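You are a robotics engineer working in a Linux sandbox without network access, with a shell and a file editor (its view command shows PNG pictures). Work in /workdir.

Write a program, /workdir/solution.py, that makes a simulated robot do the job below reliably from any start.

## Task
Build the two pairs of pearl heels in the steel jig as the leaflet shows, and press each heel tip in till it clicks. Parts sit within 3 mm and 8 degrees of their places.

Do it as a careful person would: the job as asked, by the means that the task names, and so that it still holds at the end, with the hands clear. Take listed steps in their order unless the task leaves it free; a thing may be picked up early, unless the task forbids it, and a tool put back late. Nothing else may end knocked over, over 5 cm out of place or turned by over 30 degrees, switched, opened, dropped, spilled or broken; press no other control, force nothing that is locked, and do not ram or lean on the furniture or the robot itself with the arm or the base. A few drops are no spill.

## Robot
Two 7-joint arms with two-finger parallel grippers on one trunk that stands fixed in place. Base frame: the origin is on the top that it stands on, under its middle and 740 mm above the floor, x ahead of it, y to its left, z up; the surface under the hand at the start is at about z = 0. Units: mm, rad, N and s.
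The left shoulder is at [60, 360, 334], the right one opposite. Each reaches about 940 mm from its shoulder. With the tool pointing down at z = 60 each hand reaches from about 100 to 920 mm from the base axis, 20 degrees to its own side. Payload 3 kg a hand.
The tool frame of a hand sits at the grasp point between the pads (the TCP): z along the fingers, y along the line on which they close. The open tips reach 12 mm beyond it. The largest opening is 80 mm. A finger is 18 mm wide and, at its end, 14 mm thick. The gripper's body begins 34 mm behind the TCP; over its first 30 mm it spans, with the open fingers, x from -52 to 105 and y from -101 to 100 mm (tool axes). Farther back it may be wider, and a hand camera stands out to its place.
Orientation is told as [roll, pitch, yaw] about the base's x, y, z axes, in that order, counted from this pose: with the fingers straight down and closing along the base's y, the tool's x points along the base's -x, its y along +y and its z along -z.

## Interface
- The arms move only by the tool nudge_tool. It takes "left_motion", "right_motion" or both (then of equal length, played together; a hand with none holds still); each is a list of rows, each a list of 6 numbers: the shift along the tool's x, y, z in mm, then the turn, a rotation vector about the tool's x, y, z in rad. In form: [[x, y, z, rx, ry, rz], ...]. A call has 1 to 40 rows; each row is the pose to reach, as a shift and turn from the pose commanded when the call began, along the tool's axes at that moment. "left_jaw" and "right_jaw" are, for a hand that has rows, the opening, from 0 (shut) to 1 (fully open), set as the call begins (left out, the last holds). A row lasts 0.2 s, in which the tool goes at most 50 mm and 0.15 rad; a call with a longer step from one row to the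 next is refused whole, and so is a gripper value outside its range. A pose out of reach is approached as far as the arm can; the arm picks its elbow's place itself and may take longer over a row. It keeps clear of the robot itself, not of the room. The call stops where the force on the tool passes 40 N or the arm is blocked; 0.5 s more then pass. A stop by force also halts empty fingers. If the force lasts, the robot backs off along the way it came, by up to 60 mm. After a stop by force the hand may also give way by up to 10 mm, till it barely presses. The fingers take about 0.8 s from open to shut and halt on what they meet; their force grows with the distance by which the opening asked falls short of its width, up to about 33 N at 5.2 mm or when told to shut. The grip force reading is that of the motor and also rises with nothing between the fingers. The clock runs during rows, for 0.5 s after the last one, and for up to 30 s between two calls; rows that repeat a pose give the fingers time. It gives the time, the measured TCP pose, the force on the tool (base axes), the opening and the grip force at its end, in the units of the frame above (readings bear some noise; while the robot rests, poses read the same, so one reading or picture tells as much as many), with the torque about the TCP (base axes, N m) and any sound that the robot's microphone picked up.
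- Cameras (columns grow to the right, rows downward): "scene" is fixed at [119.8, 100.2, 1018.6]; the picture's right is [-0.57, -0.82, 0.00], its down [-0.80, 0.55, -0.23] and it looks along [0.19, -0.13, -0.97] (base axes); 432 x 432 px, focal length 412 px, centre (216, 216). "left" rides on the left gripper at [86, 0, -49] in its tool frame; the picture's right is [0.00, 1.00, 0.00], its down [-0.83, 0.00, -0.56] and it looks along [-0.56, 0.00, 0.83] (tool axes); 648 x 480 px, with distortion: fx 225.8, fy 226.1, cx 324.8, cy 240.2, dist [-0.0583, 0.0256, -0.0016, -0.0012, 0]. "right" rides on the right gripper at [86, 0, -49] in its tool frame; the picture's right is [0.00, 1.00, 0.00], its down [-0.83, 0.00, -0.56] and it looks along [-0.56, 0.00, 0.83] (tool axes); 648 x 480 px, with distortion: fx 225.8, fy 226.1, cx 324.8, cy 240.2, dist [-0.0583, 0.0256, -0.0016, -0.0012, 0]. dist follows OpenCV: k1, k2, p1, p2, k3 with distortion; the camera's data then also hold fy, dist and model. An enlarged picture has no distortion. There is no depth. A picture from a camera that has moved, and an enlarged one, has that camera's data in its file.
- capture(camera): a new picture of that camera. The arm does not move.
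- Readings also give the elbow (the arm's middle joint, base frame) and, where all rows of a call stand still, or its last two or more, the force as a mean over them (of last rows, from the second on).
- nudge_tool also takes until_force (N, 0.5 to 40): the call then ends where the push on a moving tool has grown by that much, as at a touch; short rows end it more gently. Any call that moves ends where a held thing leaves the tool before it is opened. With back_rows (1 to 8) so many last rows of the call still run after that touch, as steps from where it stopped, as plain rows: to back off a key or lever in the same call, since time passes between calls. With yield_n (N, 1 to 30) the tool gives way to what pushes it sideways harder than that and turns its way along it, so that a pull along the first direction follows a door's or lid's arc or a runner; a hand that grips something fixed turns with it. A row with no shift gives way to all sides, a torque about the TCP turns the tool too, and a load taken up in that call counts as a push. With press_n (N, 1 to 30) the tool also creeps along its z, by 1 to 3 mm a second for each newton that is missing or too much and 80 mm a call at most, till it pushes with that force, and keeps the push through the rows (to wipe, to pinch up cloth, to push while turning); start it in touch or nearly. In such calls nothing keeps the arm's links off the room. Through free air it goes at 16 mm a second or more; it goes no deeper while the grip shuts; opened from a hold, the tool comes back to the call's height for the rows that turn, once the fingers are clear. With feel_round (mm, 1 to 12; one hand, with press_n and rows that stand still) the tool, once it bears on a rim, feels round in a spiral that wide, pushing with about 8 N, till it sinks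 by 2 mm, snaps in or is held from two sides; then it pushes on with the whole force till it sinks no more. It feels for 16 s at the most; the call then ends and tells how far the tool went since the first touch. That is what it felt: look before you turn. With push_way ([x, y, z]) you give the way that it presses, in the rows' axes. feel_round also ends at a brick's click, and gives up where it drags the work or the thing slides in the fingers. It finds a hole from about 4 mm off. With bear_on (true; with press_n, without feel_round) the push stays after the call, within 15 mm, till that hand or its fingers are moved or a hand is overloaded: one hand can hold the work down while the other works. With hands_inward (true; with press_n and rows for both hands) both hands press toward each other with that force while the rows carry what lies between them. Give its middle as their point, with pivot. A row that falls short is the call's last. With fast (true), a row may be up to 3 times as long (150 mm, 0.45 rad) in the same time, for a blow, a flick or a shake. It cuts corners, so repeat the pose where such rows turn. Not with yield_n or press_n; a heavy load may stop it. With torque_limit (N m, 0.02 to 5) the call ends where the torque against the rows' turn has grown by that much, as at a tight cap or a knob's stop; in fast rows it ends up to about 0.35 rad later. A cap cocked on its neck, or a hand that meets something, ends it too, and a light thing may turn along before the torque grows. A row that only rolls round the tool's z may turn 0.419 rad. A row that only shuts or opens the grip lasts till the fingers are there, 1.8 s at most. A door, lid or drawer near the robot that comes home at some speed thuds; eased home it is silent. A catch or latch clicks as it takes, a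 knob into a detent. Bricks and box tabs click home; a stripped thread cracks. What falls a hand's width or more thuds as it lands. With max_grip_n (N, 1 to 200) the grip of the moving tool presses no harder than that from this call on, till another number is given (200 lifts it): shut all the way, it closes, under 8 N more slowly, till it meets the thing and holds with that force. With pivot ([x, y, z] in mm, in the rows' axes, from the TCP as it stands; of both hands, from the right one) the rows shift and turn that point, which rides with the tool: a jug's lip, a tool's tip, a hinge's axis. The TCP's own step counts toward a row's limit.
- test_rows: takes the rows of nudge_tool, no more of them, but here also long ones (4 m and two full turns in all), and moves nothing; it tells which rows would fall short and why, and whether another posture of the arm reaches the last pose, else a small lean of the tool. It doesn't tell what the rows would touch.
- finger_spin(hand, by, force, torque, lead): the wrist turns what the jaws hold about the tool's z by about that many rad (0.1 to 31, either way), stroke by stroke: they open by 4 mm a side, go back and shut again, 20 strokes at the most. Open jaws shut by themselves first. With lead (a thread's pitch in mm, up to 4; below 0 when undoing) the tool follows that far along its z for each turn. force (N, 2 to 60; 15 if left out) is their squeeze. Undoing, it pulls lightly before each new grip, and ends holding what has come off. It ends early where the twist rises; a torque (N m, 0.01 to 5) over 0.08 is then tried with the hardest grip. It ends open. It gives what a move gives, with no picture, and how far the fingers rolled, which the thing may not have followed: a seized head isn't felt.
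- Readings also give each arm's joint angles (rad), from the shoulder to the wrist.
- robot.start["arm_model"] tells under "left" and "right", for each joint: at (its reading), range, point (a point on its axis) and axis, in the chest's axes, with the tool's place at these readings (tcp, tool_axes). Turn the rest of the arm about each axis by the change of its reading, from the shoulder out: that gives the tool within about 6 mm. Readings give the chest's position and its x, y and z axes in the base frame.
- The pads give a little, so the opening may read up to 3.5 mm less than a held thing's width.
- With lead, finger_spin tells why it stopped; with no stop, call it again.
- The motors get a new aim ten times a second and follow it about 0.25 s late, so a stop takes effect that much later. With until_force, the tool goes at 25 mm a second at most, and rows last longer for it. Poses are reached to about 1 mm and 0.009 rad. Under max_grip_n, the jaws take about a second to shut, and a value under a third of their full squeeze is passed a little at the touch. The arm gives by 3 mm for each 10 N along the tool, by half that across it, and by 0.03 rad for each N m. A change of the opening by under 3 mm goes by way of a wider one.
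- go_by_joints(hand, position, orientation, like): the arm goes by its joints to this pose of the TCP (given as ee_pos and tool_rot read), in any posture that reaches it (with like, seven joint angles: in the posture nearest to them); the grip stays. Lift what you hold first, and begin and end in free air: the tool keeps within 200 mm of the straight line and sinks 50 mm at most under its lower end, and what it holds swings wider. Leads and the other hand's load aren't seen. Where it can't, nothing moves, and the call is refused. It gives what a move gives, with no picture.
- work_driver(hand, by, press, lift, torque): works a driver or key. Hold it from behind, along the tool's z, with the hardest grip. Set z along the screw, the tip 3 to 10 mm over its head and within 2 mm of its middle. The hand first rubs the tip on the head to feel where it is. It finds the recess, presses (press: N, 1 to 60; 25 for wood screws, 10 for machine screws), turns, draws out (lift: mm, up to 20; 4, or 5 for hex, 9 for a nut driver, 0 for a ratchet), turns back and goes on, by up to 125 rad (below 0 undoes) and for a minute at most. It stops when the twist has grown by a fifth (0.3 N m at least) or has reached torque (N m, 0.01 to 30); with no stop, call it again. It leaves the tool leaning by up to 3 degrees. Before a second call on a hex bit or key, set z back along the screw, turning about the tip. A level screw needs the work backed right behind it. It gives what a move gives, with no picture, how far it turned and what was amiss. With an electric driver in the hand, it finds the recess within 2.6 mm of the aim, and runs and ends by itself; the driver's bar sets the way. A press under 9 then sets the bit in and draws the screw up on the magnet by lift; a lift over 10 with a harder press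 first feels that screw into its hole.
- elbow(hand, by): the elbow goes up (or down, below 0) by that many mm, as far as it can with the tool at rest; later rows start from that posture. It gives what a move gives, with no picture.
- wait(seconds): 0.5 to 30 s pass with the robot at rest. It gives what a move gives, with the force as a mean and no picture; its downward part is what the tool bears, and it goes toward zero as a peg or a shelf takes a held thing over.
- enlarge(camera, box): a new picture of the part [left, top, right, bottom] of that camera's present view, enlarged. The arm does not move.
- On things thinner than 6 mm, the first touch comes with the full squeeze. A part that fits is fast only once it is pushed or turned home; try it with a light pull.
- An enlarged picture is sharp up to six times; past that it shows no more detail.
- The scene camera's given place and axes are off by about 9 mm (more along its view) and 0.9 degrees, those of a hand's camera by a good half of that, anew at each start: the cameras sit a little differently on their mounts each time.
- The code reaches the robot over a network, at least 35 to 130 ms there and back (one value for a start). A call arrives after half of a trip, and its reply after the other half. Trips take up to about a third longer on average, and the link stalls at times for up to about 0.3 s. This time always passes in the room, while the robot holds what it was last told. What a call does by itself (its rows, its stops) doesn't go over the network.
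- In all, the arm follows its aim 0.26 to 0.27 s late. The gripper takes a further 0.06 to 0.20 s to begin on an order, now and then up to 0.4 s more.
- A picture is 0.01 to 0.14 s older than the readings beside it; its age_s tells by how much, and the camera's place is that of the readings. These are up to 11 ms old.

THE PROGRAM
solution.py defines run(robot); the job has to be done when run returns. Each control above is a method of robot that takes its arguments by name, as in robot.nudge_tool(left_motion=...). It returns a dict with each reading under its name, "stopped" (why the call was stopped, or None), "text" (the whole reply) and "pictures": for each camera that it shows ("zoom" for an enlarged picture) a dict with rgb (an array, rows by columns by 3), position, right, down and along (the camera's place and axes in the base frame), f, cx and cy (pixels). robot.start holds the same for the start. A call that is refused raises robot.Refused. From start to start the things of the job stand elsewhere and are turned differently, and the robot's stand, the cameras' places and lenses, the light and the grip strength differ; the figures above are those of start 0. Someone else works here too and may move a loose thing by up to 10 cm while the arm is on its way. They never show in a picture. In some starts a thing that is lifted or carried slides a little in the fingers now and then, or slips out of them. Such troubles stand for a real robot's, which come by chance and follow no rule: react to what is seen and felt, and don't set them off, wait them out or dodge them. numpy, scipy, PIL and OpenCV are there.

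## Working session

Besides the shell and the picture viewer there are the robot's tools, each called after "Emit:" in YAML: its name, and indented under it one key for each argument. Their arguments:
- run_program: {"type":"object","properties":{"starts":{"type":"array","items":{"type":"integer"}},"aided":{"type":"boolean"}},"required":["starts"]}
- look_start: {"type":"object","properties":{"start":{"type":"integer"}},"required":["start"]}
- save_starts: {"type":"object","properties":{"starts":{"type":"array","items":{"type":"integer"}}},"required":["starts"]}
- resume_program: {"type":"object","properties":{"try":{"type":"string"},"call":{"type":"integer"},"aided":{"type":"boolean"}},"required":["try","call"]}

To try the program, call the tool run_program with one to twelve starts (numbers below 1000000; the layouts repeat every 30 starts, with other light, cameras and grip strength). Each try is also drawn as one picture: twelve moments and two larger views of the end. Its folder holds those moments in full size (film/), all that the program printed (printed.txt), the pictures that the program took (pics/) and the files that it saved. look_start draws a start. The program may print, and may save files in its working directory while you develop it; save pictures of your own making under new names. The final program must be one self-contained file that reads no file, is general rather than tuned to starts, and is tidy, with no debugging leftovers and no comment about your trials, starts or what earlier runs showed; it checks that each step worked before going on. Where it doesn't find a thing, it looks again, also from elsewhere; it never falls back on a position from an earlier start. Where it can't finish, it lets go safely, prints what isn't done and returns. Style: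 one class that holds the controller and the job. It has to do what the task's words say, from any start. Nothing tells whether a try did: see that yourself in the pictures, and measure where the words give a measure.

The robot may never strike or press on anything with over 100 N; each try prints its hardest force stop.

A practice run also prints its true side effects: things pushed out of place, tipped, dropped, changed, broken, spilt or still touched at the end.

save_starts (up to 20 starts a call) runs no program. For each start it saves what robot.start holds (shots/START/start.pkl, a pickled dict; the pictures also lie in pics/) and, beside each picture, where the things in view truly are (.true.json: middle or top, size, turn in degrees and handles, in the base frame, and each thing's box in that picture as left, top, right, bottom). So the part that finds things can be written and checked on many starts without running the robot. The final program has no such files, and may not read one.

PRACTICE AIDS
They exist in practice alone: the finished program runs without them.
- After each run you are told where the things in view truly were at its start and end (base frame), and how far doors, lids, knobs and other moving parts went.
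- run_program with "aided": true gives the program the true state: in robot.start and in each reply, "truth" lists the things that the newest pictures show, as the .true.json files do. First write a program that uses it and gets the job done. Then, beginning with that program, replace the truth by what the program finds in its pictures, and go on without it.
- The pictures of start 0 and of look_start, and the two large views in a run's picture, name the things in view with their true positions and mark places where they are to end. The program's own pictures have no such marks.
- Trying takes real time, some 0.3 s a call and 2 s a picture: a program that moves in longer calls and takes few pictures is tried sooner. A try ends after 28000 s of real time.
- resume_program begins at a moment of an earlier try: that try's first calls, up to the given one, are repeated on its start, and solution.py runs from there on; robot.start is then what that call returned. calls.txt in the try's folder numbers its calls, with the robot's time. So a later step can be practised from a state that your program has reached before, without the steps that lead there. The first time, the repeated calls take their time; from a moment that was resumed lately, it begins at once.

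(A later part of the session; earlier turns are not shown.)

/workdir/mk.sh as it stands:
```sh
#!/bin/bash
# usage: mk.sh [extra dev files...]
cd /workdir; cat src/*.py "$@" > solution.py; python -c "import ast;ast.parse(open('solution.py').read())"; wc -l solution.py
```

```bash
cd /workdir && cat src/70* src/80*
```

```text
    # ------------------------------------------------------------ picking up

    def target(self, step):
        """Where a step's part is to end: in the jig, or on the tube of the block that stands there."""
        pose = self.jig @ frame((0, step.y, step.height))
        if step.kind not in ('block', 'keeper'):
            pose[:2, 3] = self.steps[POCKET_YS.index(step.y)].thing.pose[:2, 3]
        return pose

    def crowding(self, tools, ways, opening, without, sink=0.0):
        """A cost for tool poses where the hand has little room on its way in; infinite where it has none."""
        balls = np.vstack([HAND_BALLS + (0, 0, 0, 2.5), finger_balls(opening)])
        centres = carry(tools, balls[:, :3])
        ground = room_gaps([mat_solid(self.jig)], centres, balls[:, 3], 0, 2) + sink
        solids = self.kit_solids(without) + surroundings(self.jig) + robot_feet(self.arms.values())
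        path = centres + np.array([0, 12, 30, 60])[:, None, None, None] * np.reshape(ways, (-1, 1, 3))
        gaps = room_gaps(solids, path.reshape((-1,) + centres.shape[1:]), balls[:, 3], -40, 9).reshape(4, -1).min(0)
        return np.where((ground > 0.6) & (gaps > 1.2), 1.5 * (1 - gaps / 9) ** 2, np.inf)

    def best_placing(self, hand, step, thing, grip, near=None):
        """The best tool pose at which to put a held thing in its place, with its posture and cost."""
        tools = placings(step.kind, self.target(step), grip)
        released = shifted(tools, UP * (PIN_LENGTH / 2 if step.kind == 'tip' else 0))
        costs = self.crowding(released, UP, width_of(step.kind) + 8, thing)
        joints, lift = np.zeros((len(tools), 7)), UP * (HOVER - step.height - lowest_point(step.kind))
        clear = np.isfinite(costs)
        if clear.any():
            joints[clear], effort = self.postures(hand, tools[clear], PARKED, lift)
            costs[clear] += effort + (0 if near is None else 0.2 * np.linalg.norm((joints[clear] - near) * JOINT_WEIGHTS, axis=1))
        k = costs.argmin()
        return Record(tool=tools[k], hover=shifted(tools[k], lift), joints=joints[k], cost=costs[k])

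    def clear_grasps(self, thing, anyhow=False):
        """For each direction of the hand, the best grasp of a part that has room; cheapest first.

        anyhow: the grasp need not suit the part's place, so a pearl may be held by any two sides.
        """
        if thing.kind == 'keeper':
            plans = keeper_grasps(thing, self.jig)
            for plan in plans:
                plan.cost += self.crowding(plan.tool[None], way_up(plan.tool), plan.opening, thing)[0]
            return sorted([plan for plan in plans if np.isfinite(plan.cost)], key=lambda plan: plan.cost)
        waiting, best = grasps(thing.kind, frame(thing.pose[:3, 3]) if anyhow and thing.kind == 'pearl' else thing.pose), {}
        while waiting:
            batch, waiting = waiting[:150], waiting[150:]
            tools = np.array([plan.tool for plan in batch])
            roomy, tight = (self.crowding(tools, way_up(tools), width_of(thing.kind) + play, thing) for play in (14, 6))
            for plan, wide, narrow in zip(batch, roomy, tight + 0.7):
                plan.cost, plan.opening = plan.cost + min(wide, narrow), width_of(thing.kind) + (14 if wide <= narrow else 6)
                if np.isfinite(plan.cost):
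                    best[plan.lean, plan.spin] = min(best.get((plan.lean, plan.spin), plan), plan, key=lambda one: one.cost)
            waiting = [plan for plan in waiting if plan.cost + 0.2 < getattr(best.get((plan.lean, plan.spin)), 'cost', np.inf)]
        return sorted(best.values(), key=lambda plan: plan.cost)

    def best_grasp(self, hand, step, thing, plans):
        """Out of these grasps, the best for a hand that is to do the step, if one is given; None where none will do."""
        best, placing_costs = Record(cost=np.inf), {}
        for first in range(0, len(plans), 48):
            batch = plans[first:first + 48]
            if batch[0].cost + 0.6 > best.cost:
                break
            tools = np.array([plan.tool for plan in batch])
            joints, effort = self.postures(hand, tools, PARKED, way_up(tools) * HOVER)
            costs = [plan.cost for plan in batch] + effort + 0.2 * np.linalg.norm((joints - self.joints(hand)) * JOINT_WEIGHTS, axis=1)
            for k in np.argsort(costs)[:12]:
                plan = batch[k]
                key = plan.lean, plan.spin if thing.kind in ('block', 'keeper') else 0
                if costs[k] < best.cost - 0.1 and key not in placing_costs:
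                    placing_costs[key] = self.best_placing(hand, step, thing, inverse(plan.tool) @ thing.pose).cost if step else 0
                if costs[k] + placing_costs.get(key, np.inf) < best.cost:
                    best = Record(hand=hand, thing=thing, tool=plan.tool, hover=shifted(plan.tool, way_up(plan.tool) * HOVER),
                                  opening=plan.opening, joints=joints[k], cost=costs[k] + placing_costs[key])
        return best if np.isfinite(best.cost) else None

    def hover(self, hand, plan):
        """Bring the tool over a planned pose."""
        if abs(plan.joints - self.joints(hand)).max() < 0.35:
            arrived = self.glide(hand, plan.hover) is None
        else:
            arrived = self.travel(hand, plan.joints, plan.hover)
        if not arrived:
            raise Setback(f'the {hand} hand did not get there')

    def choose_grasp(self, things, step):
        """The best grasp of any of these things, preferring the hand that is at work."""
        plans = []
        choices = [(thing, self.clear_grasps(thing, step is None)) for thing in things]
        for hand in sorted(self.mat, key=lambda one: one != self.hand):
            for thing, clear in choices:
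                extra = 1.0 * (hand != self.hand) + 20 * max(0.5 - thing.trust, 0) + 1.5 * thing.tries
                reach = max(np.linalg.norm(pose[:3, 3] - self.arms[hand].base) for pose in [thing.pose] + ([self.target(step)] if step else []))
                if clear and reach < 860 and all(plan.cost > clear[0].cost + extra + 0.6 for plan in plans):
                    plan = self.best_grasp(hand, step, thing, clear)
                    if plan:
                        plan.cost += extra
                        plans.append(plan)
        return min(plans, key=lambda plan: plan.cost, default=None)

    def take(self, things, step=None):
        """Pick up one of these parts, in a way that suits the step if one is given. Tells whether there was a way."""
        plan = self.choose_grasp(things, step)
        if plan is None:
            return False
        hand, known = plan.hand, plan.thing
        name = f'the {known.colour} {known.kind}'
        known.tries += 1
        self.use(hand)
        self.hover(hand, plan)
        middle = middle_of(known.kind, known.pose)
        self.scan(hand, middle, 130)
        thing = self.examine(hand, middle, 12, (known.kind,), known.supports)
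        if thing is None or thing.trust < SURE:
            self.forget([known, thing])
            raise Setback(f'{name} is no longer there')
        plan = self.best_grasp(hand, step, thing, self.clear_grasps(thing, step is None))
        if plan is None or thing.colour != known.colour:
            raise Setback(f'{name} is not as it seemed')
        way = way_up(plan.tool)
        self.hover(hand, plan)
        if not self.reaches(hand, [plan.tool]) or self.glide(hand, shifted(plan.tool, way * 45), 5, plan.opening, until_force=10):
            raise Setback(f'the way down to {name} is not free')
        before = middle_of(thing.kind, thing.pose)
        view = self.look(hand, before, VIEW_RADIUS[thing.kind])
        found = refit([thing.view, view], thing)
        view.fits = thing.view.fits = [(thing.kind, found.pose)]
        log('take', thing.kind, thing.colour, 'trust %.2f share %.2f sup %.2f' % (thing.trust, found.share, support(view, thing.kind, found.pose, 0.8)), before, middle_of(thing.kind, found.pose) - before, found.pose[:3, 2], 'cost %.2f' % plan.cost)
        if found.share < 0.35:
            raise Setback(f'{name} has moved')
        thing.pose = found.pose
        self.close_on(hand, shifted(plan.tool, middle_of(thing.kind, thing.pose) - before), way, width_of(thing.kind))
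        self.lift(hand, thing, way)
        return True

    def close_on(self, hand, tool, way, width):
        """Go down to a grasp pose and shut the fingers on something of that width."""
        self.glide(hand, self.approach(hand, tool, way, (22, 14, 7)), 2, until_force=5)
        log('at', (self.tool(hand) - tool)[:3, 3])
        if np.linalg.norm(self.tool(hand)[:3, 3] - tool[:3, 3]) > 3:
            raise Setback('the fingers met something')
        opening = self.opening(hand)
        self.set_fingers(hand, 0)
        if not -5.8 < self.opening(hand) - width < 2.5:
            self.set_fingers(hand, opening)
            raise Setback('the fingers missed')

    def lift(self, hand, thing, way):
        self.held, thing.grip = thing, inverse(self.tool(hand)) @ thing.pose
        thing.width, thing.grip_known = self.opening(hand), True
        thing.grip[1, 3] -= middle_of(thing.kind, thing.grip)[1]
        start = self.aim[hand]
        if self.nudge(hand, [shifted(start, way * rise) for rise in np.r_[2, 5, 10, np.linspace(18, HOVER, 7)]]):
            raise Setback(f'the {thing.kind} does not come free')

    def free_places(self, thing):
        """Tool poses at which a held part could be set down, and what speaks against each."""
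        if thing.kind == 'keeper':
            tools = placings('keeper', self.jig @ frame((KEEPER_EDGE + 2, 0, SPACER_TOP + KEEPER_HALF[2])), thing.grip)
            return tools, np.zeros(len(tools))
        grid = np.array([(x, y, MAT_TOP) for x in range(-120, 101, 20) for y in range(-340, 341, 20)], float)
        spots = carry(self.jig, grid)
        room = room_gaps(self.kit_solids(), spots[:, None] + UP * 6, np.zeros(1), -100, 80)
        reach = np.min([abs(np.linalg.norm(spots - self.arms[hand].base, axis=1) - 480) for hand in self.mat], 0)
        costs = np.maximum(80 - room, 0) / 12 + np.linalg.norm(spots - self.tool(self.hand)[:3, 3], axis=1) / 400 + (abs(grid[:, 0]) + reach) / 200
        some = np.argsort(costs)[:48:3]
        tools = frame(spots[some])[:, None] @ resting_tools(thing.kind, thing.grip)
        return tools.reshape(-1, 4, 4), np.repeat(costs[some], tools.shape[1])

    def set_down(self):
        """Put the held thing down where there is room, so that it can be taken anew."""
        hand, thing = self.hand, self.held
        tools, costs = self.free_places(thing)
        costs += self.crowding(tools, UP, width_of(thing.kind) + 9, thing, 1)
        k = self.travel_to_best(hand, shifted(tools, UP * HOVER), costs + self.postures(hand, tools)[1])
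        if k is None:
            raise Setback(f'there is no room to put the {thing.kind} down')
        if not self.glide(hand, shifted(tools[k], UP * 20), 5, until_force=8):
            self.glide(hand, shifted(tools[k], -UP * (3 if thing.grip_known else 15)), 1.5, until_force=4)
        self.held = None
        self.forget([thing])
        self.set_fingers(hand, self.opening(hand) + 10)
        self.rise(hand)
        if thing.kind != 'keeper':
            self.take_stock(tools[k][:3, 3])

    def shift_part(self, things):
        """Move one of these parts to a free spot, or else a part that crowds them."""
        middles = np.array([middle_of(thing.kind, thing.pose) for thing in things])
        neighbours = [thing for thing in self.loose() if thing.kind in SHAPES
                      and 1 < np.linalg.norm(middles - middle_of(thing.kind, thing.pose), axis=1).min() < 90]
        if not self.take(things) and not self.take(neighbours):
            raise Setback(f'there is no way to take the {things[0].colour} {things[0].kind}')
        self.set_down()

    def study_keeper(self, hand, keeper):
        """Measure the lying keeper's pose from where the hand is."""
        view = self.look(hand, keeper.pose[:3, 3], 130)
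        found = fit_keeper(view, keeper.pose, keeper.pose, (3, 2) + FINE, 1.4)
        if found is None:
            raise Setback('the keeper has moved')
        keeper.pose = found.pose
        view.fits = [('keeper', found.pose)]
        log('keeper', (inverse(self.jig) @ found.pose)[:3, 3], turn_vector(found.pose[:3, :3] @ self.jig[:3, :3].T) * 1000, found.share)

    def draw_keeper(self, hand, keeper, goal):
        """Bring the keeper to where a hand can take it across; it is pinched between its middle holes."""
        tools = keeper.pose @ frame(UP * max(9, MAT_TOP + 14 - keeper.pose[2, 3])) @ spins(2) @ frame(rotation=TOOL_DOWN)
        k = self.travel_to_best(hand, shifted(tools, UP * HOVER), self.crowding(tools, UP, 44, keeper))
        if k is None:
            raise Setback('the keeper cannot be reached')
        grip = inverse(tools[k]) @ keeper.pose
        self.set_fingers(hand, 44)
        self.study_keeper(hand, keeper)
        self.close_on(hand, keeper.pose @ inverse(grip), UP, KEEPER_WEB)
        gap = (keeper.pose - goal)[:3]
        if abs(gap[:, 3] / (30, 20, 2)).max() > 1 or angle_between(keeper.pose[:3, 2], UP) > 0.03 or abs(keeper.pose[:3, 1] @ goal[:3, 0]) > 0.02:
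            self.lift(hand, keeper, UP)
            return self.set_down()
        for _ in range(2):
            self.glide(hand, shifted(self.aim[hand], (goal - self.tool(hand) @ grip)[:3, 3] * (1, 1, 0)), 3, until_force=15)
        keeper.pose = shifted(keeper.pose, (self.tool(hand) @ grip - keeper.pose)[:3, 3] * (1, 1, 0))
        self.set_fingers(hand, 44)
        self.glide(hand, shifted(self.aim[hand], UP * HOVER), 12)
        self.study_keeper(hand, keeper)

    def fetch_keeper(self, step):
        """Take the keeper; or else clear the way for that by one move."""
        self.use(min(self.mat, key=lambda hand: abs(np.linalg.norm(self.jig[:3, 3] - self.arms[hand].base) - 450) - 100 * (hand == self.hand)))
        keeper = self.find_keeper(self.hand)
        self.scan(self.hand, keeper.pose[:3, 3], 200)
        plan = self.choose_grasp([keeper], step)
        if plan is None:
            goal = self.jig @ frame((KEEPER_EDGE, 0, SPACER_TOP + KEEPER_HALF[2]))
            balls = np.vstack([balls_of('keeper'), [(-x, 0, z, 10) for x in (38, 46) for z in (4, 18)]])
            in_the_way = [thing for thing in self.loose() if thing.kind in SHAPES
                          and room_gaps(solids_of(thing.kind, thing.pose), carry(goal[None], balls[:, :3]), balls[:, 3])[0] < 1]
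            if in_the_way:
                return self.shift_part(in_the_way)
            self.draw_keeper(self.hand, keeper, goal)
            plan = self.choose_grasp(self.loose('keeper'), step)
        if plan:
            log('keeper plan', plan.cost, plan.opening, (inverse(self.jig) @ plan.tool)[:3, 3], plan.tool[:3, 2])
            hand, grip = plan.hand, inverse(plan.tool) @ keeper.pose
            self.use(hand)
            self.hover(hand, plan)
            self.set_fingers(hand, plan.opening)
            self.study_keeper(hand, keeper)
            self.close_on(hand, keeper.pose @ inverse(grip), way_up(plan.tool), width_of('keeper'))
            self.lift(hand, keeper, way_up(plan.tool))

    def fetch(self, step):
        """Take a part for the step; or else move one so that it can be taken."""
        if step.kind == 'keeper':
            return self.fetch_keeper(step)
        if (step.kind, step.colour) in self.missing() and not self.loose(step.kind, step.colour):
            self.take_stock()
        things = self.loose(step.kind, step.colour)
        if not things:
            raise Setback(f'no {step.colour} {step.kind} is found')
        if not self.take(things, step):
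            self.shift_part(things)

    # ------------------------------------------------------------ putting in place

    def study_load(self, hand):
        """Measure how the held thing sits in the fingers."""
        thing, tool = self.held, self.tool(hand)
        expected = tool @ thing.grip
        point = carry(tool, np.array([(45, 0, 8)]))[0] if thing.kind == 'keeper' else middle_of(thing.kind, expected)
        view = self.look(hand, point, 60 if thing.kind == 'keeper' else VIEW_RADIUS[thing.kind])
        lean = (0.02 if thing.kind in ('block', 'tip') else 0.1, 0.1)
        slides = [shifted(expected, UP * slide) for slide in (0, -3, -6)]
        pose, share = refine(view, MODELS[thing.kind], slides, held_near(expected, (3, 1, 3), lean, side=tool[:3, 1]))
        grip = inverse(tool) @ pose
        log('load', thing.kind, 'share %.2f' % share, grip[:3, 3], 'd', (grip - thing.grip)[:3, 3], 'turn', turn_vector(grip[:3, :3] @ thing.grip[:3, :3].T) * 1000)
        view.fits = [(thing.kind, pose)]
        if share < 0.35:
            thing.grip_known = False
            raise Setback(f'the {thing.kind} does not sit in the fingers as it should')
        thing.grip = grip

    def study_seat(self, hand, step):
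        """Where the step's part has to go, as the hand's camera sees the jig, or the keeper and the tube."""
        target = self.target(step)
        if step.kind == 'keeper':
            return target
        kind, base = ('jig', self.jig) if step.kind == 'block' else ('keeper', self.steps[4].thing.pose)
        view = self.look(hand, self.jig[:3, 3] + self.jig[:3, 1] * step.y + UP * (POCKET_RIM if kind == 'jig' else 60), 75)
        pose, share = refine(view, MODELS[kind], base, held_near(base, 1, 0.001, 0.002), (2,) + FINE)
        error = (pose - base)[:3, 3] * (share > 0.35)
        view.fits = [(kind, pose)]
        log('base', kind, 'share %.2f' % share, error)
        if step.kind == 'block':
            return shifted(target, error)
        block = shifted(self.steps[POCKET_YS.index(step.y)].thing.pose, error)
        model = model_above('block', TUBE_TOP - 0.5 - min(step.entry, 15) * (step.kind != 'tip'))
        pose, share = refine(view, model, block, held_near(block, (1, 1, 0.02), 0.0002, 0.001), FINE)
        log('seat', 'share %.2f' % share, (pose - block)[:3, 3])
        view.fits.append(('block', pose))
        return shifted(target, error + (pose - block)[:3, 3] * (share > 0.4))

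    def insert(self, hand, step, tool):
        """Lower the held thing into its seat, trying lightly round about where it meets the rim. Tells whether it is in."""
        key = carry(self.held.grip, UP[None] * lowest_point(step.kind))[0]
        inside, through = max(step.entry - 1.9, step.entry / 2), max(step.entry - 5, -1)

        def offset(pose):
            return (self.tool(hand) - pose)[:3] @ np.r_[key, 1]

        aim = self.approach(hand, tool, UP, step.entry + np.array([11, 8, 5, 2.5]), key)
        for count in range(PECKS):
            aside = 0.3 * np.sqrt(count) * np.array([np.cos(2.4 * count), np.sin(2.4 * count), 0])
            heights = np.r_[step.entry + 2.5, np.arange(step.entry + 2.5, through, -1.2), through]
            self.nudge(hand, [shifted(aim, aside + UP * height) for height in heights], until_force=4 + count / 5)
            log('peck', step.kind, count, offset(tool) - UP * step.entry)
            if offset(tool)[2] < inside:
                break
            aim = shifted(aim, (aside - offset(tool)) * (1, 1, 0) / (count + 4))
        else:
            self.nudge(hand, [self.aim[hand]] * 2, press_n=6, feel_round=2, push_way=(-UP @ self.aim[hand][:3, :3]).tolist())
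            self.aim[hand] = self.tool(hand)
            if offset(tool)[2] > inside:
                return False
        play = {'block': 0.8, 'tip': 7.0}.get(step.kind, 2.5)
        for force in (7, 12):
            if offset(tool)[2] > play:
                self.glide(hand, shifted(self.aim[hand], -UP * (offset(tool)[2] + 1)), 2.5, until_force=force)
        log('in', offset(tool))
        return offset(tool)[2] < play + 1.5

    def put(self, step):
        """Bring the held thing to its place and let go."""
        hand, thing = self.hand, self.held
        for studied in (False, True):
            plan = self.best_placing(hand, step, thing, thing.grip, self.joints(hand))
            if not np.isfinite(plan.cost):
                raise Setback(f'the {step.kind} cannot be put in as it is held')
            self.hover(hand, plan)
            if not studied:
                self.study_load(hand)

        def tool_for(target):
            if step.kind in ('block', 'keeper'):
                return max(placings(step.kind, target, thing.grip), key=lambda tool: tool[:3, 1] @ plan.tool[:3, 1])
            return spun_toward(target, (plan.tool @ thing.grip)[:3, 1]) @ inverse(thing.grip)

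        for _ in range(2):
            if self.glide(hand, shifted(tool_for(self.target(step)), UP * (step.entry + 15)), 5, until_force=8):
                raise Setback(f'the way down for the {step.kind} is not free')
            self.study_load(hand)
            if self.insert(hand, step, tool_for(self.study_seat(hand, step))):
                self.held = None
                self.forget([thing])
                self.set_fingers(hand, width_of(step.kind) + 9)
                self.glide(hand, shifted(self.aim[hand], UP * (100 if step.kind == 'keeper' else 45)), 12)
                return
        raise Setback(f'the {step.kind} does not go in')

    def seen_in_place(self, hand, step):
        """Whether the hand's camera shows the step's part in its place; a tip may still stand proud."""
        target = self.target(step)
        view = self.look(hand, middle_of(step.kind, target), VIEW_RADIUS[step.kind] + 5)
        model = model_above('block', 3) if step.kind == 'block' else MODELS[step.kind]
        starts = [shifted(target, UP * rise) for rise in ((0, 3, 6) if step.kind in ('tip', 'keeper') else (0, 2))]
        pose, share = refine(view, model, starts, held_near(target, (0.5, 0.5, 5), 0.05, 0.05))
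        shift, lean = (pose - target)[:3, 3], angle_between(pose[:3, 2], UP)
        view.fits = [(step.kind, pose)]
        log('placed', step.kind, 'share %.2f' % share, shift, 'lean %.3f' % lean)
        return (share > 0.38 and np.linalg.norm(shift[:2]) < 2.8 and -2.8 < shift[2] < (8 if step.kind == 'tip' else 2.5)
                and lean < (0.035 if step.kind in ('block', 'keeper') else 0.12))

    def confirm(self, step, from_here):
        """Look whether the step's part is in its place, if need be from several sides, and note it there."""
        hand, target = self.hand, self.target(step)
        seen = from_here and self.seen_in_place(hand, step)
        self.rise(hand)
        for side in ((-0.7, 0.2, 1), (-0.2, -0.6, 1)):
            distance = 280 if step.kind == 'keeper' else 170
            seen = seen or (self.stand_over(hand, middle_of(step.kind, target), distance, side) and self.seen_in_place(hand, step))
        if seen:
            step.thing = Record(kind=step.kind, colour=step.colour, pose=target, placed=True, trust=1.0)
            self.forget(self.loose('keeper') if step.kind == 'keeper' else [])
            self.things.append(step.thing)
        return seen

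    def press(self, step):
        """Press a tip with the shut fingers till it clicks home."""
        hand = self.hand
        tools = self.target(step) @ frame(UP * (SHAPES['tip'].top + 12)) @ spins(12) @ frame(rotation=TOOL_DOWN)
        k = self.travel_to_best(hand, shifted(tools, UP * 45), self.postures(hand, tools)[1])
        if k is None:
            raise Setback('the tip cannot be reached')
        self.set_fingers(hand, 0)
        for force in (20, 28, 36):
            aim = self.approach(hand, tools[k], UP, (20, 15, 11))
            self.glide(hand, shifted(aim, -UP * 14), 1.2, until_force=force)
            clicked, rest = 'snap' in self.reading.get('heard', ''), (self.tool(hand) - tools[k])[2, 3]
            log('press', force, (self.tool(hand) - tools[k])[:3, 3], clicked)
            self.glide(hand, shifted(aim, UP * 22), 6)
            if -3 < rest < (2.5 if clicked else 1.2 * (force > 30)):
                step.done = True
                return self.rise(hand)
        raise Setback('the tip does not click home')
```

```bash
cd /workdir && cat src/90* w/spy.py w/e2.py w/res.py
```

```text
    # ------------------------------------------------------------ the job

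    def jig_guesses(self):
        """Where the jig seems to be: to the scene camera, as the arms stand and with both parked, then to the hands."""
        picture = self.reading['pictures']['scene']
        yield spot_jig(make_view(picture, camera_pose(picture)))[1]
        for hand in HANDS:
            self.use(hand)
        picture = self.robot.capture(camera='scene')['pictures']['scene']
        yield spot_jig(make_view(picture, camera_pose(picture)))[1]
        for hand, y in zip(HANDS, (200, -200)):
            self.use(hand)
            if self.stand_over(hand, np.array([350, y, 0]), 480):
                yield spot_jig(self.look(hand, np.array([350, y, 0]), 450))[1]

    def get_ready(self):
        """Find the jig, calibrate the hands' cameras on it and take stock of the bench."""
        for self.jig in self.jig_guesses():
            for hand in HANDS:
                self.rise(hand, 380)
            for hand in HANDS[::-1 if self.jig[1, 3] > 0 else 1]:
                self.use(hand)
                self.calibrate(hand)
                log(hand, hand in self.mat, self.jig[:3, 3], turn_vector(self.jig[:3, :3]) * 1000)
            if self.mat:
                self.use(self.hand if self.hand in self.mat else next(iter(self.mat)))
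                self.find_keeper(self.hand)
                return self.take_stock()
        raise Setback('the jig is not found')

    def attempt(self, step):
        """Go on with a step from where it stands."""
        if step.thing is None and self.held is None:
            self.fetch(step)
            checkpoint(self, 'taken')
        if step.thing is None and self.held and (self.held.kind, self.held.colour) == (step.kind, step.colour):
            self.put(step)
            if not self.confirm(step, True):
                raise Setback(f'the {step.colour} {step.kind} is not seen in its place')
        if step.thing and step.kind == 'tip':
            self.press(step)
        step.done = step.thing is not None

    def recover(self, step):
        """After a setback: get the hand clear and empty, and look for whatever is no longer accounted for."""
        hand, place = self.hand, self.tool(self.hand)[:3, 3]
        lost = self.held if self.opening(hand) < 2 else None
        if lost:
            self.forget([lost])
            self.held = None
        self.rise(hand)
        if self.held:
            self.set_down()
        elif lost and step.thing is None and np.linalg.norm((place - self.target(step)[:3, 3])[:2]) < 60:
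            self.confirm(step, False)
        self.take_stock(place)

    def carry_out(self, step):
        """Work at a step till it is done; a setback is followed by a new attempt."""
        setback = None
        for _ in range(ATTEMPTS):
            try:
                if setback:
                    self.recover(step)
                setback = None
                self.attempt(step)
            except (Setback, self.robot.Refused) as trouble:
                setback = trouble
                log('SETBACK', trouble)
                print(f'Setback: {trouble}.')
            if step.done:
                return
        raise Setback(f'the {step.colour} {step.kind} could not be put in')

    def stand_clear(self):
        """Put down whatever is held and park the arms."""
        try:
            if self.hand:
                self.rise(self.hand)
            if self.held:
                self.set_down()
            for hand in sorted(HANDS, key=lambda one: one == self.hand):
                self.use(hand)
        except (Setback, self.robot.Refused) as trouble:
            print(f'The hands are not quite clear: {trouble}.')

    def build(self):
        try:
            self.get_ready()
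            for step in self.steps:
                self.carry_out(step)
        except (Setback, self.robot.Refused) as trouble:
            print(f'Stopped: {trouble}.')
        self.stand_clear()
        left = [f'{step.colour} {step.kind}' for step in self.steps if not step.done]
        print(f'Not done: {", ".join(left)}.' if left else 'Both pairs of heels are built, and all four tips are pressed home.')


def run(robot):
    HeelBuilder(robot).build()


import pickle, time, io, sys, base64, zlib, traceback
np.set_printoptions(precision=2, suppress=True, linewidth=200)
LOGF = open('log.txt', 'w')
def log(*a): print(*a, file=LOGF, flush=True)
class Spy:
    def __init__(s, robot, n=0):
        s.r, s.start, s.Refused, s.n, s.truth, s.all = robot, robot.start, robot.Refused, n, None, {}
    def __getattr__(s, name):
        def call(**kw):
            s.n += 1
            try: r = getattr(s.r, name)(**kw)
            except s.r.Refused as e:
                log(s.n, name, 'REFUSED', e, {k: (np.round(v, 3).tolist() if k != 'hand' else v) for k, v in kw.items() if 'motion' not in k}); raise
            s.truth = r.get('truth')
            if name == 'test_rows' and 'short' in r['text']: log(s.n, r['text'])
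            if name in ('go_by_joints', 'nudge_tool', 'wait'):
                h = kw.get('hand') or ('left' if 'left_motion' in kw else 'right')
                extra = {k: v for k, v in r.items() if k not in ('t', 'text', 'pictures', 'stopped', 'truth') and not k.startswith(('left', 'right', 'chest', 'stopped'))}
                log(' ', s.n, name[:2], h[0], 't', round(r['t']), r[h + '_ee_pos'], r[h + '_tool_rot'], 'F', r[h + '_contact_force'], 'w', r[h + '_width'], r[h + '_finger_force'],
                    {k: (round(v, 2) if isinstance(v, float) else v) for k, v in kw.items() if 'motion' not in k and k not in ('hand', 'position', 'orientation', 'like', 'push_way')} or '', (r['stopped'] or '').replace('the force on the tool changed by as much as was asked', 'FORCE').split(';')[0], extra or '')
            return r
        return call
def slim(v):
    return Record(**{**vars(v), 'blurs': {}})
VIEWS = []
_look = HeelBuilder.look
def look_and_keep(self, hand, point, radius):
    for old in VIEWS[-6:-5]: pack(old)
    v = _look(self, hand, point, radius); v.n = self.robot.n; v.by = sys._getframe(1).f_code.co_name; v.point = np.array(point)
    v.truth = self.robot.truth; v.held = self.held and (self.held.kind, self.held.grip.copy()); VIEWS.append(v)
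    return v
HeelBuilder.look = look_and_keep
def pack(v):
    k = [i for i, w in enumerate(VIEWS) if w is v][0]; v.blurs = {}
    if v.rgb is None: return
    w = slim(v); w.jpg = cv2.imencode('.jpg', v.rgb, [cv2.IMWRITE_JPEG_QUALITY, 95, cv2.IMWRITE_JPEG_SAMPLING_FACTOR, cv2.IMWRITE_JPEG_SAMPLING_FACTOR_444])[1]; w.rgb = None; VIEWS[k] = w
def save_views(b):
    for v in list(VIEWS): pack(v)
    pickle.dump(dict(views=VIEWS, jig=b.jig, mount=b.mount), open('views.pkl', 'wb'))
STATES = {}
def checkpoint(b, tag):
    for t in b.things: t.view = None
    d = {k: v for k, v in vars(b).items() if k not in ('robot', 'reading')}
    d['lens'] = {h: {**l, 'rgb': np.zeros((480, 648, 0))} for h, l in b.lens.items()}
    d['reading'] = {k: v for k, v in b.reading.items() if k not in ('pictures', 'truth', 'arm_model')}
    STATES[b.robot.n] = pickle.dumps(d); pickle.dump(STATES, open('states.pkl', 'wb'))
    log('== CHECKPOINT', b.robot.n, tag, 'cpu %.0f' % time.process_time())
def builder(robot):
    if RESUME is None: return HeelBuilder(Spy(robot))
    b = HeelBuilder.__new__(HeelBuilder); vars(b).update(pickle.loads(zlib.decompress(base64.b64decode(RESUME[1])))); b.robot = Spy(robot, RESUME[0])
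    return b
RESUME = None
_ready = HeelBuilder.get_ready
def get_ready(b):
    if b.jig is None:
        _ready(b)
        for t in b.things: log(t.kind, t.colour, t.pose[:3, 3], t.pose[:3, 2], '%.2f' % t.trust)
        checkpoint(b, 'ready')
HeelBuilder.get_ready = get_ready
_carry_out = HeelBuilder.carry_out
def carry_out(b, step):
    if not step.done:
        _carry_out(b, step); checkpoint(b, 'done %d' % b.steps.index(step) if 0 else 'done'); save_views(b) if 0 else None
HeelBuilder.carry_out = carry_out
def run(robot):
    b = builder(robot)
    try:
        b.build()
    except Exception:
        log(traceback.format_exc()); print(traceback.format_exc()[-300:])
    checkpoint(b, 'end'); save_views(b)
import sys,pickle,base64,zlib
S=pickle.load(open(f'runs/{sys.argv[1]}/states.pkl','rb')); n=int(sys.argv[2])
open('solution.py','a').write(f"\nRESUME = ({n}, {base64.b64encode(zlib.compress(S[n]))!r})\n")
```

```bash
cd /workdir && ./mk.sh w/spy.py w/e2.py && python -m pyflakes solution.py 2>/dev/null | head
```

```text
2056 solution.py
```

Emit:
run_program:
  starts: [1,2,7,8]

```text
start 1: the program ran to its end; ended at 762 s after 491 calls; force stops 0; side effects: none; picture: runs/017_start1/film.png
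truly, at the start (base frame, mm): keeper plate middle [466.0, 104.0, 25.0], turned -90.0 degrees; pink heel block middle [475.0, 448.0, 39.0], turned -81.0 degrees; gold crystal ring middle [177.0, -33.0, 11.0], turned 22.0 degrees; white pearl middle [294.0, 442.0, 22.0], turned -101.0 degrees; pink heel block middle [456.0, -267.0, 39.0], turned -82.0 degrees; gold crystal ring middle [200.0, 148.0, 13.0], turned -88.0 degrees; white pearl middle [240.0, -61.0, 22.0], turned -109.0 degrees; silver heel block middle [446.0, -103.0, 39.0], turned -51.0 degrees; silver crystal ring middle [470.0, 321.0, 13.0], turned -72.0 degrees; grey pearl middle [409.0, -210.0, 22.0], turned 75.0 degrees; silver heel block middle [340.0, 505.0, 39.0], turned -97.0 degrees; silver crystal ring middle [197.0, -233.0, 13.0], turned -127.0 degrees; grey pearl middle [334.0, 315.0, 22.0], turned -16.0 degrees; heel tip middle [277.0, 300.0, 21.0], turned 85.0 degrees; heel tip middle [230.0, 239.0, 21.0], turned 72.0 degrees; heel tip middle [386.0, 311.0, 21.0], turned -94.0 degrees
truly, at the end (base frame, mm): keeper plate middle [352.0, 104.0, 38.0], turned -90.0 degrees; pink heel block middle [354.0, 133.0, 49.0], turned -89.0 degrees; gold crystal ring middle [352.0, 133.0, 49.0], turned 76.0 degrees; white pearl middle [294.0, 442.0, 22.0], turned -101.0 degrees; pink heel block middle [354.0, 191.0, 49.0], turned -90.0 degrees; gold crystal ring middle [351.0, 191.0, 49.0], turned -113.0 degrees; white pearl middle [332.0, -136.0, 22.0], turned -139.0 degrees; silver heel block middle [353.0, 76.0, 49.0], turned -90.0 degrees; silver crystal ring middle [470.0, 321.0, 13.0], turned -72.0 degrees; grey pearl middle [351.0, 76.0, 58.0], turned 107.0 degrees; silver heel block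 middle [353.0, 17.0, 49.0], turned -90.0 degrees; silver crystal ring middle [197.0, -233.0, 13.0], turned -127.0 degrees; grey pearl middle [334.0, 315.0, 22.0], turned -16.0 degrees; heel tip middle [277.0, 300.0, 21.0], turned 85.0 degrees; heel tip middle [230.0, 239.0, 21.0], turned 72.0 degrees; heel tip middle [146.0, -157.0, 12.0], turned -15.0 degrees
Setback: the grey pearl is no longer there.
Setback: the grey pearl is no longer there.
Setback: the grey pearl is no longer there.
Setback: the grey pearl is no longer there.
Setback: the grey pearl is no longer there.
Setback: the grey pearl is no longer there.
Setback: the grey pearl is no longer there.
Setback: the grey pearl is no longer there.
Setback: the grey pearl is no longer there.
Stopped: the grey pearl could not be put in.
Not done: grey pearl, white pearl, white pearl, silver ring, silver ring, black tip, black tip, black tip, black tip.

start 2: the program ran to its end; ended at 507 s after 317 calls; force stops 0; side effects: none; picture: runs/017_start2/film.png
truly, at the start (base frame, mm): keeper plate middle [466.0, -296.0, 25.0], turned -90.0 degrees; pink heel block middle [473.0, 7.0, 39.0], turned 93.0 degrees; gold crystal ring middle [203.0, -417.0, 13.0], turned 1.0 degrees; white pearl middle [394.0, 100.0, 22.0], turned 15.0 degrees; pink heel block middle [137.0, -613.0, 30.0], turned 94.0 degrees; gold crystal ring middle [364.0, 46.0, 13.0], turned 95.0 degrees; white pearl middle [291.0, -641.0, 22.0], turned -145.0 degrees; silver heel block middle [362.0, -541.0, 39.0], turned -58.0 degrees; silver crystal ring middle [256.0, -1.0, 13.0], turned -24.0 degrees; grey pearl middle [195.0, -522.0, 22.0], turned 61.0 degrees; silver heel block middle [185.0, -45.0, 39.0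], turned -53.0 degrees; silver crystal ring middle [456.0, -594.0, 13.0], turned -15.0 degrees; grey pearl middle [194.0, -138.0, 22.0], turned 43.0 degrees; heel tip middle [265.0, 18.0, 21.0], turned -95.0 degrees; heel tip middle [171.0, -239.0, 12.0], turned 103.0 degrees; heel tip middle [442.0, -552.0, 21.0], turned -165.0 degrees
truly, at the end (base frame, mm): keeper plate middle [351.0, -296.0, 38.0], turned -90.0 degrees; pink heel block middle [353.0, -208.0, 49.0], turned -90.0 degrees; gold crystal ring middle [203.0, -417.0, 13.0], turned 1.0 degrees; white pearl middle [394.0, 100.0, 22.0], turned 15.0 degrees; pink heel block middle [354.0, -266.0, 49.0], turned -87.0 degrees; gold crystal ring middle [351.0, -208.0, 49.0], turned 65.0 degrees; white pearl middle [291.0, -641.0, 22.0], turned -145.0 degrees; silver heel block middle [354.0, -383.0, 49.0], turned -93.0 degrees; silver crystal ring middle [256.0, -1.0, 13.0], turned -24.0 degrees; grey pearl middle [195.0, -522.0, 22.0], turned 61.0 degrees; silver heel block middle [353.0, -324.0, 49.0], turned -90.0 degrees; silver crystal ring middle [456.0, -594.0, 13.0], turned -15.0 degrees; grey pearl middle [194.0, -138.0, 22.0], turned 43.0 degrees; heel tip middle [265.0, 18.0, 21.0], turned -95.0 degrees; heel tip middle [171.0, -239.0, 12.0], turned 103.0 degrees; heel tip middle [442.0, -552.0, 21.0], turned -165.0 degrees
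Setback: the block has slipped.
Setback: the left hand did not get there.
Setback: the left hand did not get there.
Setback: the left hand did not get there.
Setback: the left hand did not get there.
Setback: the left hand did not get there.
Setback: the left hand did not get there.
Setback: the left hand did not get there.
Setback: the left hand did not get there.
Stopped: the gold ring could not be put in.
Not done: gold ring, grey pearl, grey pearl, white pearl, white pearl, silver ring, silver ring, black tip, black tip, black tip, black tip.

start 7: the program ran to its end; ended at 662 s after 415 calls; force stops 0; side effects: none; picture: runs/017_start7/film.png
truly, at the start (base frame, mm): keeper plate middle [466.0, 4.0, 25.0], turned -90.0 degrees; pink heel block middle [246.0, 320.0, 39.0], turned -123.0 degrees; gold crystal ring middle [499.0, -250.0, 13.0], turned -35.0 degrees; white pearl middle [394.0, 209.0, 22.0], turned -178.0 degrees; pink heel block middle [284.0, -310.0, 39.0], turned 101.0 degrees; gold crystal ring middle [174.0, 246.0, 10.0], turned 173.0 degrees; white pearl middle [189.0, -193.0, 22.0], turned 58.0 degrees; silver heel block middle [428.0, -208.0, 39.0], turned -55.0 degrees; silver crystal ring middle [474.0, 238.0, 13.0], turned 78.0 degrees; grey pearl middle [182.0, -289.0, 22.0], turned -18.0 degrees; silver heel block middle [318.0, 336.0, 39.0], turned 150.0 degrees; silver crystal ring middle [414.0, -99.0, 13.0], turned 87.0 degrees; grey pearl middle [305.0, 221.0, 22.0], turned 124.0 degrees; heel tip middle [207.0, 377.0, 21.0], turned -103.0 degrees; heel tip middle [186.0, 197.0, 21.0], turned -113.0 degrees; heel tip middle [143.0, -244.0, 12.0], turned 79.0 degrees
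truly, at the end (base frame, mm): keeper plate middle [351.0, 4.0, 38.0], turned -90.0 degrees; pink heel block middle [353.0, 91.0, 49.0], turned -90.0 degrees; gold crystal ring middle [352.0, 92.0, 49.0], turned 9.0 degrees; white pearl middle [394.0, 209.0, 22.0], turned -178.0 degrees; pink heel block middle [353.0, 33.0, 49.0], turned -89.0 degrees; gold crystal ring middle [174.0, 246.0, 9.0], turned 173.0 degrees; white pearl middle [189.0, -193.0, 22.0], turned 58.0 degrees; silver heel block middle [354.0, -25.0, 49.0], turned -90.0 degrees; silver crystal ring middle [474.0, 238.0, 13.0], turned 78.0 degrees; grey pearl middle [182.0, -289.0, 22.0], turned -18.0 degrees; silver heel block middle [353.0, -83.0, 49.0], turned -91.0 degrees; silver crystal ring middle [414.0, -99.0, 13.0], turned 87.0 degrees; grey pearl middle [305.0, 221.0, 22.0], turned 124.0 degrees; heel tip middle [207.0, 377.0, 21.0], turned -103.0 degrees; heel tip middle [351.0, 304.0, 21.0], turned -129.0 degrees; heel tip middle [143.0, -244.0, 12.0], turned 79.0 degrees
Setback: the way down to the gold ring is not free.
Setback: the way down to the gold ring is not free.
Setback: the gold ring is not as it seemed.
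Setback: the way down to the gold ring is not free.
Setback: the way down to the gold ring is not free.
Setback: the gold ring is no longer there.
Setback: the way down to the gold ring is not free.
Stopped: the gold ring could not be put in.
Not done: gold ring, grey pearl, grey pearl, white pearl, white pearl, silver ring, silver ring, black tip, black tip, black tip, black tip.

start 8: the program ran to its end; ended at 1105 s after 659 calls; force stops 0; side effects: none; picture: runs/017_start8/film.png
truly, at the start (base frame, mm): keeper plate middle [466.0, -196.0, 25.0], turned -90.0 degrees; pink heel block middle [455.0, 111.0, 39.0], turned 7.0 degrees; gold crystal ring middle [373.0, -432.0, 13.0], turned 106.0 degrees; white pearl middle [215.0, 98.0, 22.0], turned -74.0 degrees; pink heel block middle [360.0, -552.0, 39.0], turned 161.0 degrees; gold crystal ring middle [185.0, 170.0, 13.0], turned 109.0 degrees; white pearl middle [251.0, -554.0, 22.0], turned 173.0 degrees; silver heel block middle [476.0, -489.0, 39.0], turned -145.0 degrees; silver crystal ring middle [455.0, 22.0, 13.0], turned 55.0 degrees; grey pearl middle [272.0, -241.0, 22.0], turned 25.0 degrees; silver heel block middle [257.0, 160.0, 39.0], turned -123.0 degrees; silver crystal ring middle [311.0, -395.0, 13.0], turned 113.0 degrees; grey pearl middle [185.0, -15.0, 22.0], turned -103.0 degrees; heel tip middle [193.0, -319.0, 21.0], turned 15.0 degrees; heel tip middle [186.0, -124.0, 21.0], turned 112.0 degrees; heel tip middle [179.0, 110.0, 12.0], turned -177.0 degrees
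truly, at the end (base frame, mm): keeper plate middle [352.0, -195.0, 38.0], turned -90.0 degrees; pink heel block middle [353.0, -109.0, 49.0], turned -90.0 degrees; gold crystal ring middle [351.0, -167.0, 49.0], turned 135.0 degrees; white pearl middle [351.0, -108.0, 66.0], turned -90.0 degrees; pink heel block middle [353.0, -167.0, 49.0], turned -91.0 degrees; gold crystal ring middle [352.0, -108.0, 49.0], turned 24.0 degrees; white pearl middle [351.0, -167.0, 66.0], turned -147.0 degrees; silver heel block middle [353.0, -225.0, 49.0], turned -89.0 degrees; silver crystal ring middle [351.0, -225.0, 75.0], turned 40.0 degrees; grey pearl middle [351.0, -282.0, 58.0], turned 26.0 degrees; silver heel block middle [354.0, -282.0, 49.0], turned -90.0 degrees; silver crystal ring middle [351.0, -282.0, 75.0], turned 113.0 degrees; grey pearl middle [351.0, -225.0, 58.0], turned -89.0 degrees; heel tip middle [193.0, -319.0, 21.0], turned 15.0 degrees; heel tip middle [351.0, -109.0, 80.0], turned 124.0 degrees; heel tip middle [351.0, -225.0, 80.0], turned -178.0 degrees
Setback: the block has slipped.
Setback: the left hand did not get there.
Setback: the left hand did not get there.
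Setback: the left hand did not get there.
Setback: the left hand did not get there.
Setback: the left hand did not get there.
Setback: the left hand did not get there.
Setback: the left hand did not get there.
Setback: the left hand did not get there.
Stopped: the black tip could not be put in.
Not done: black tip.
```

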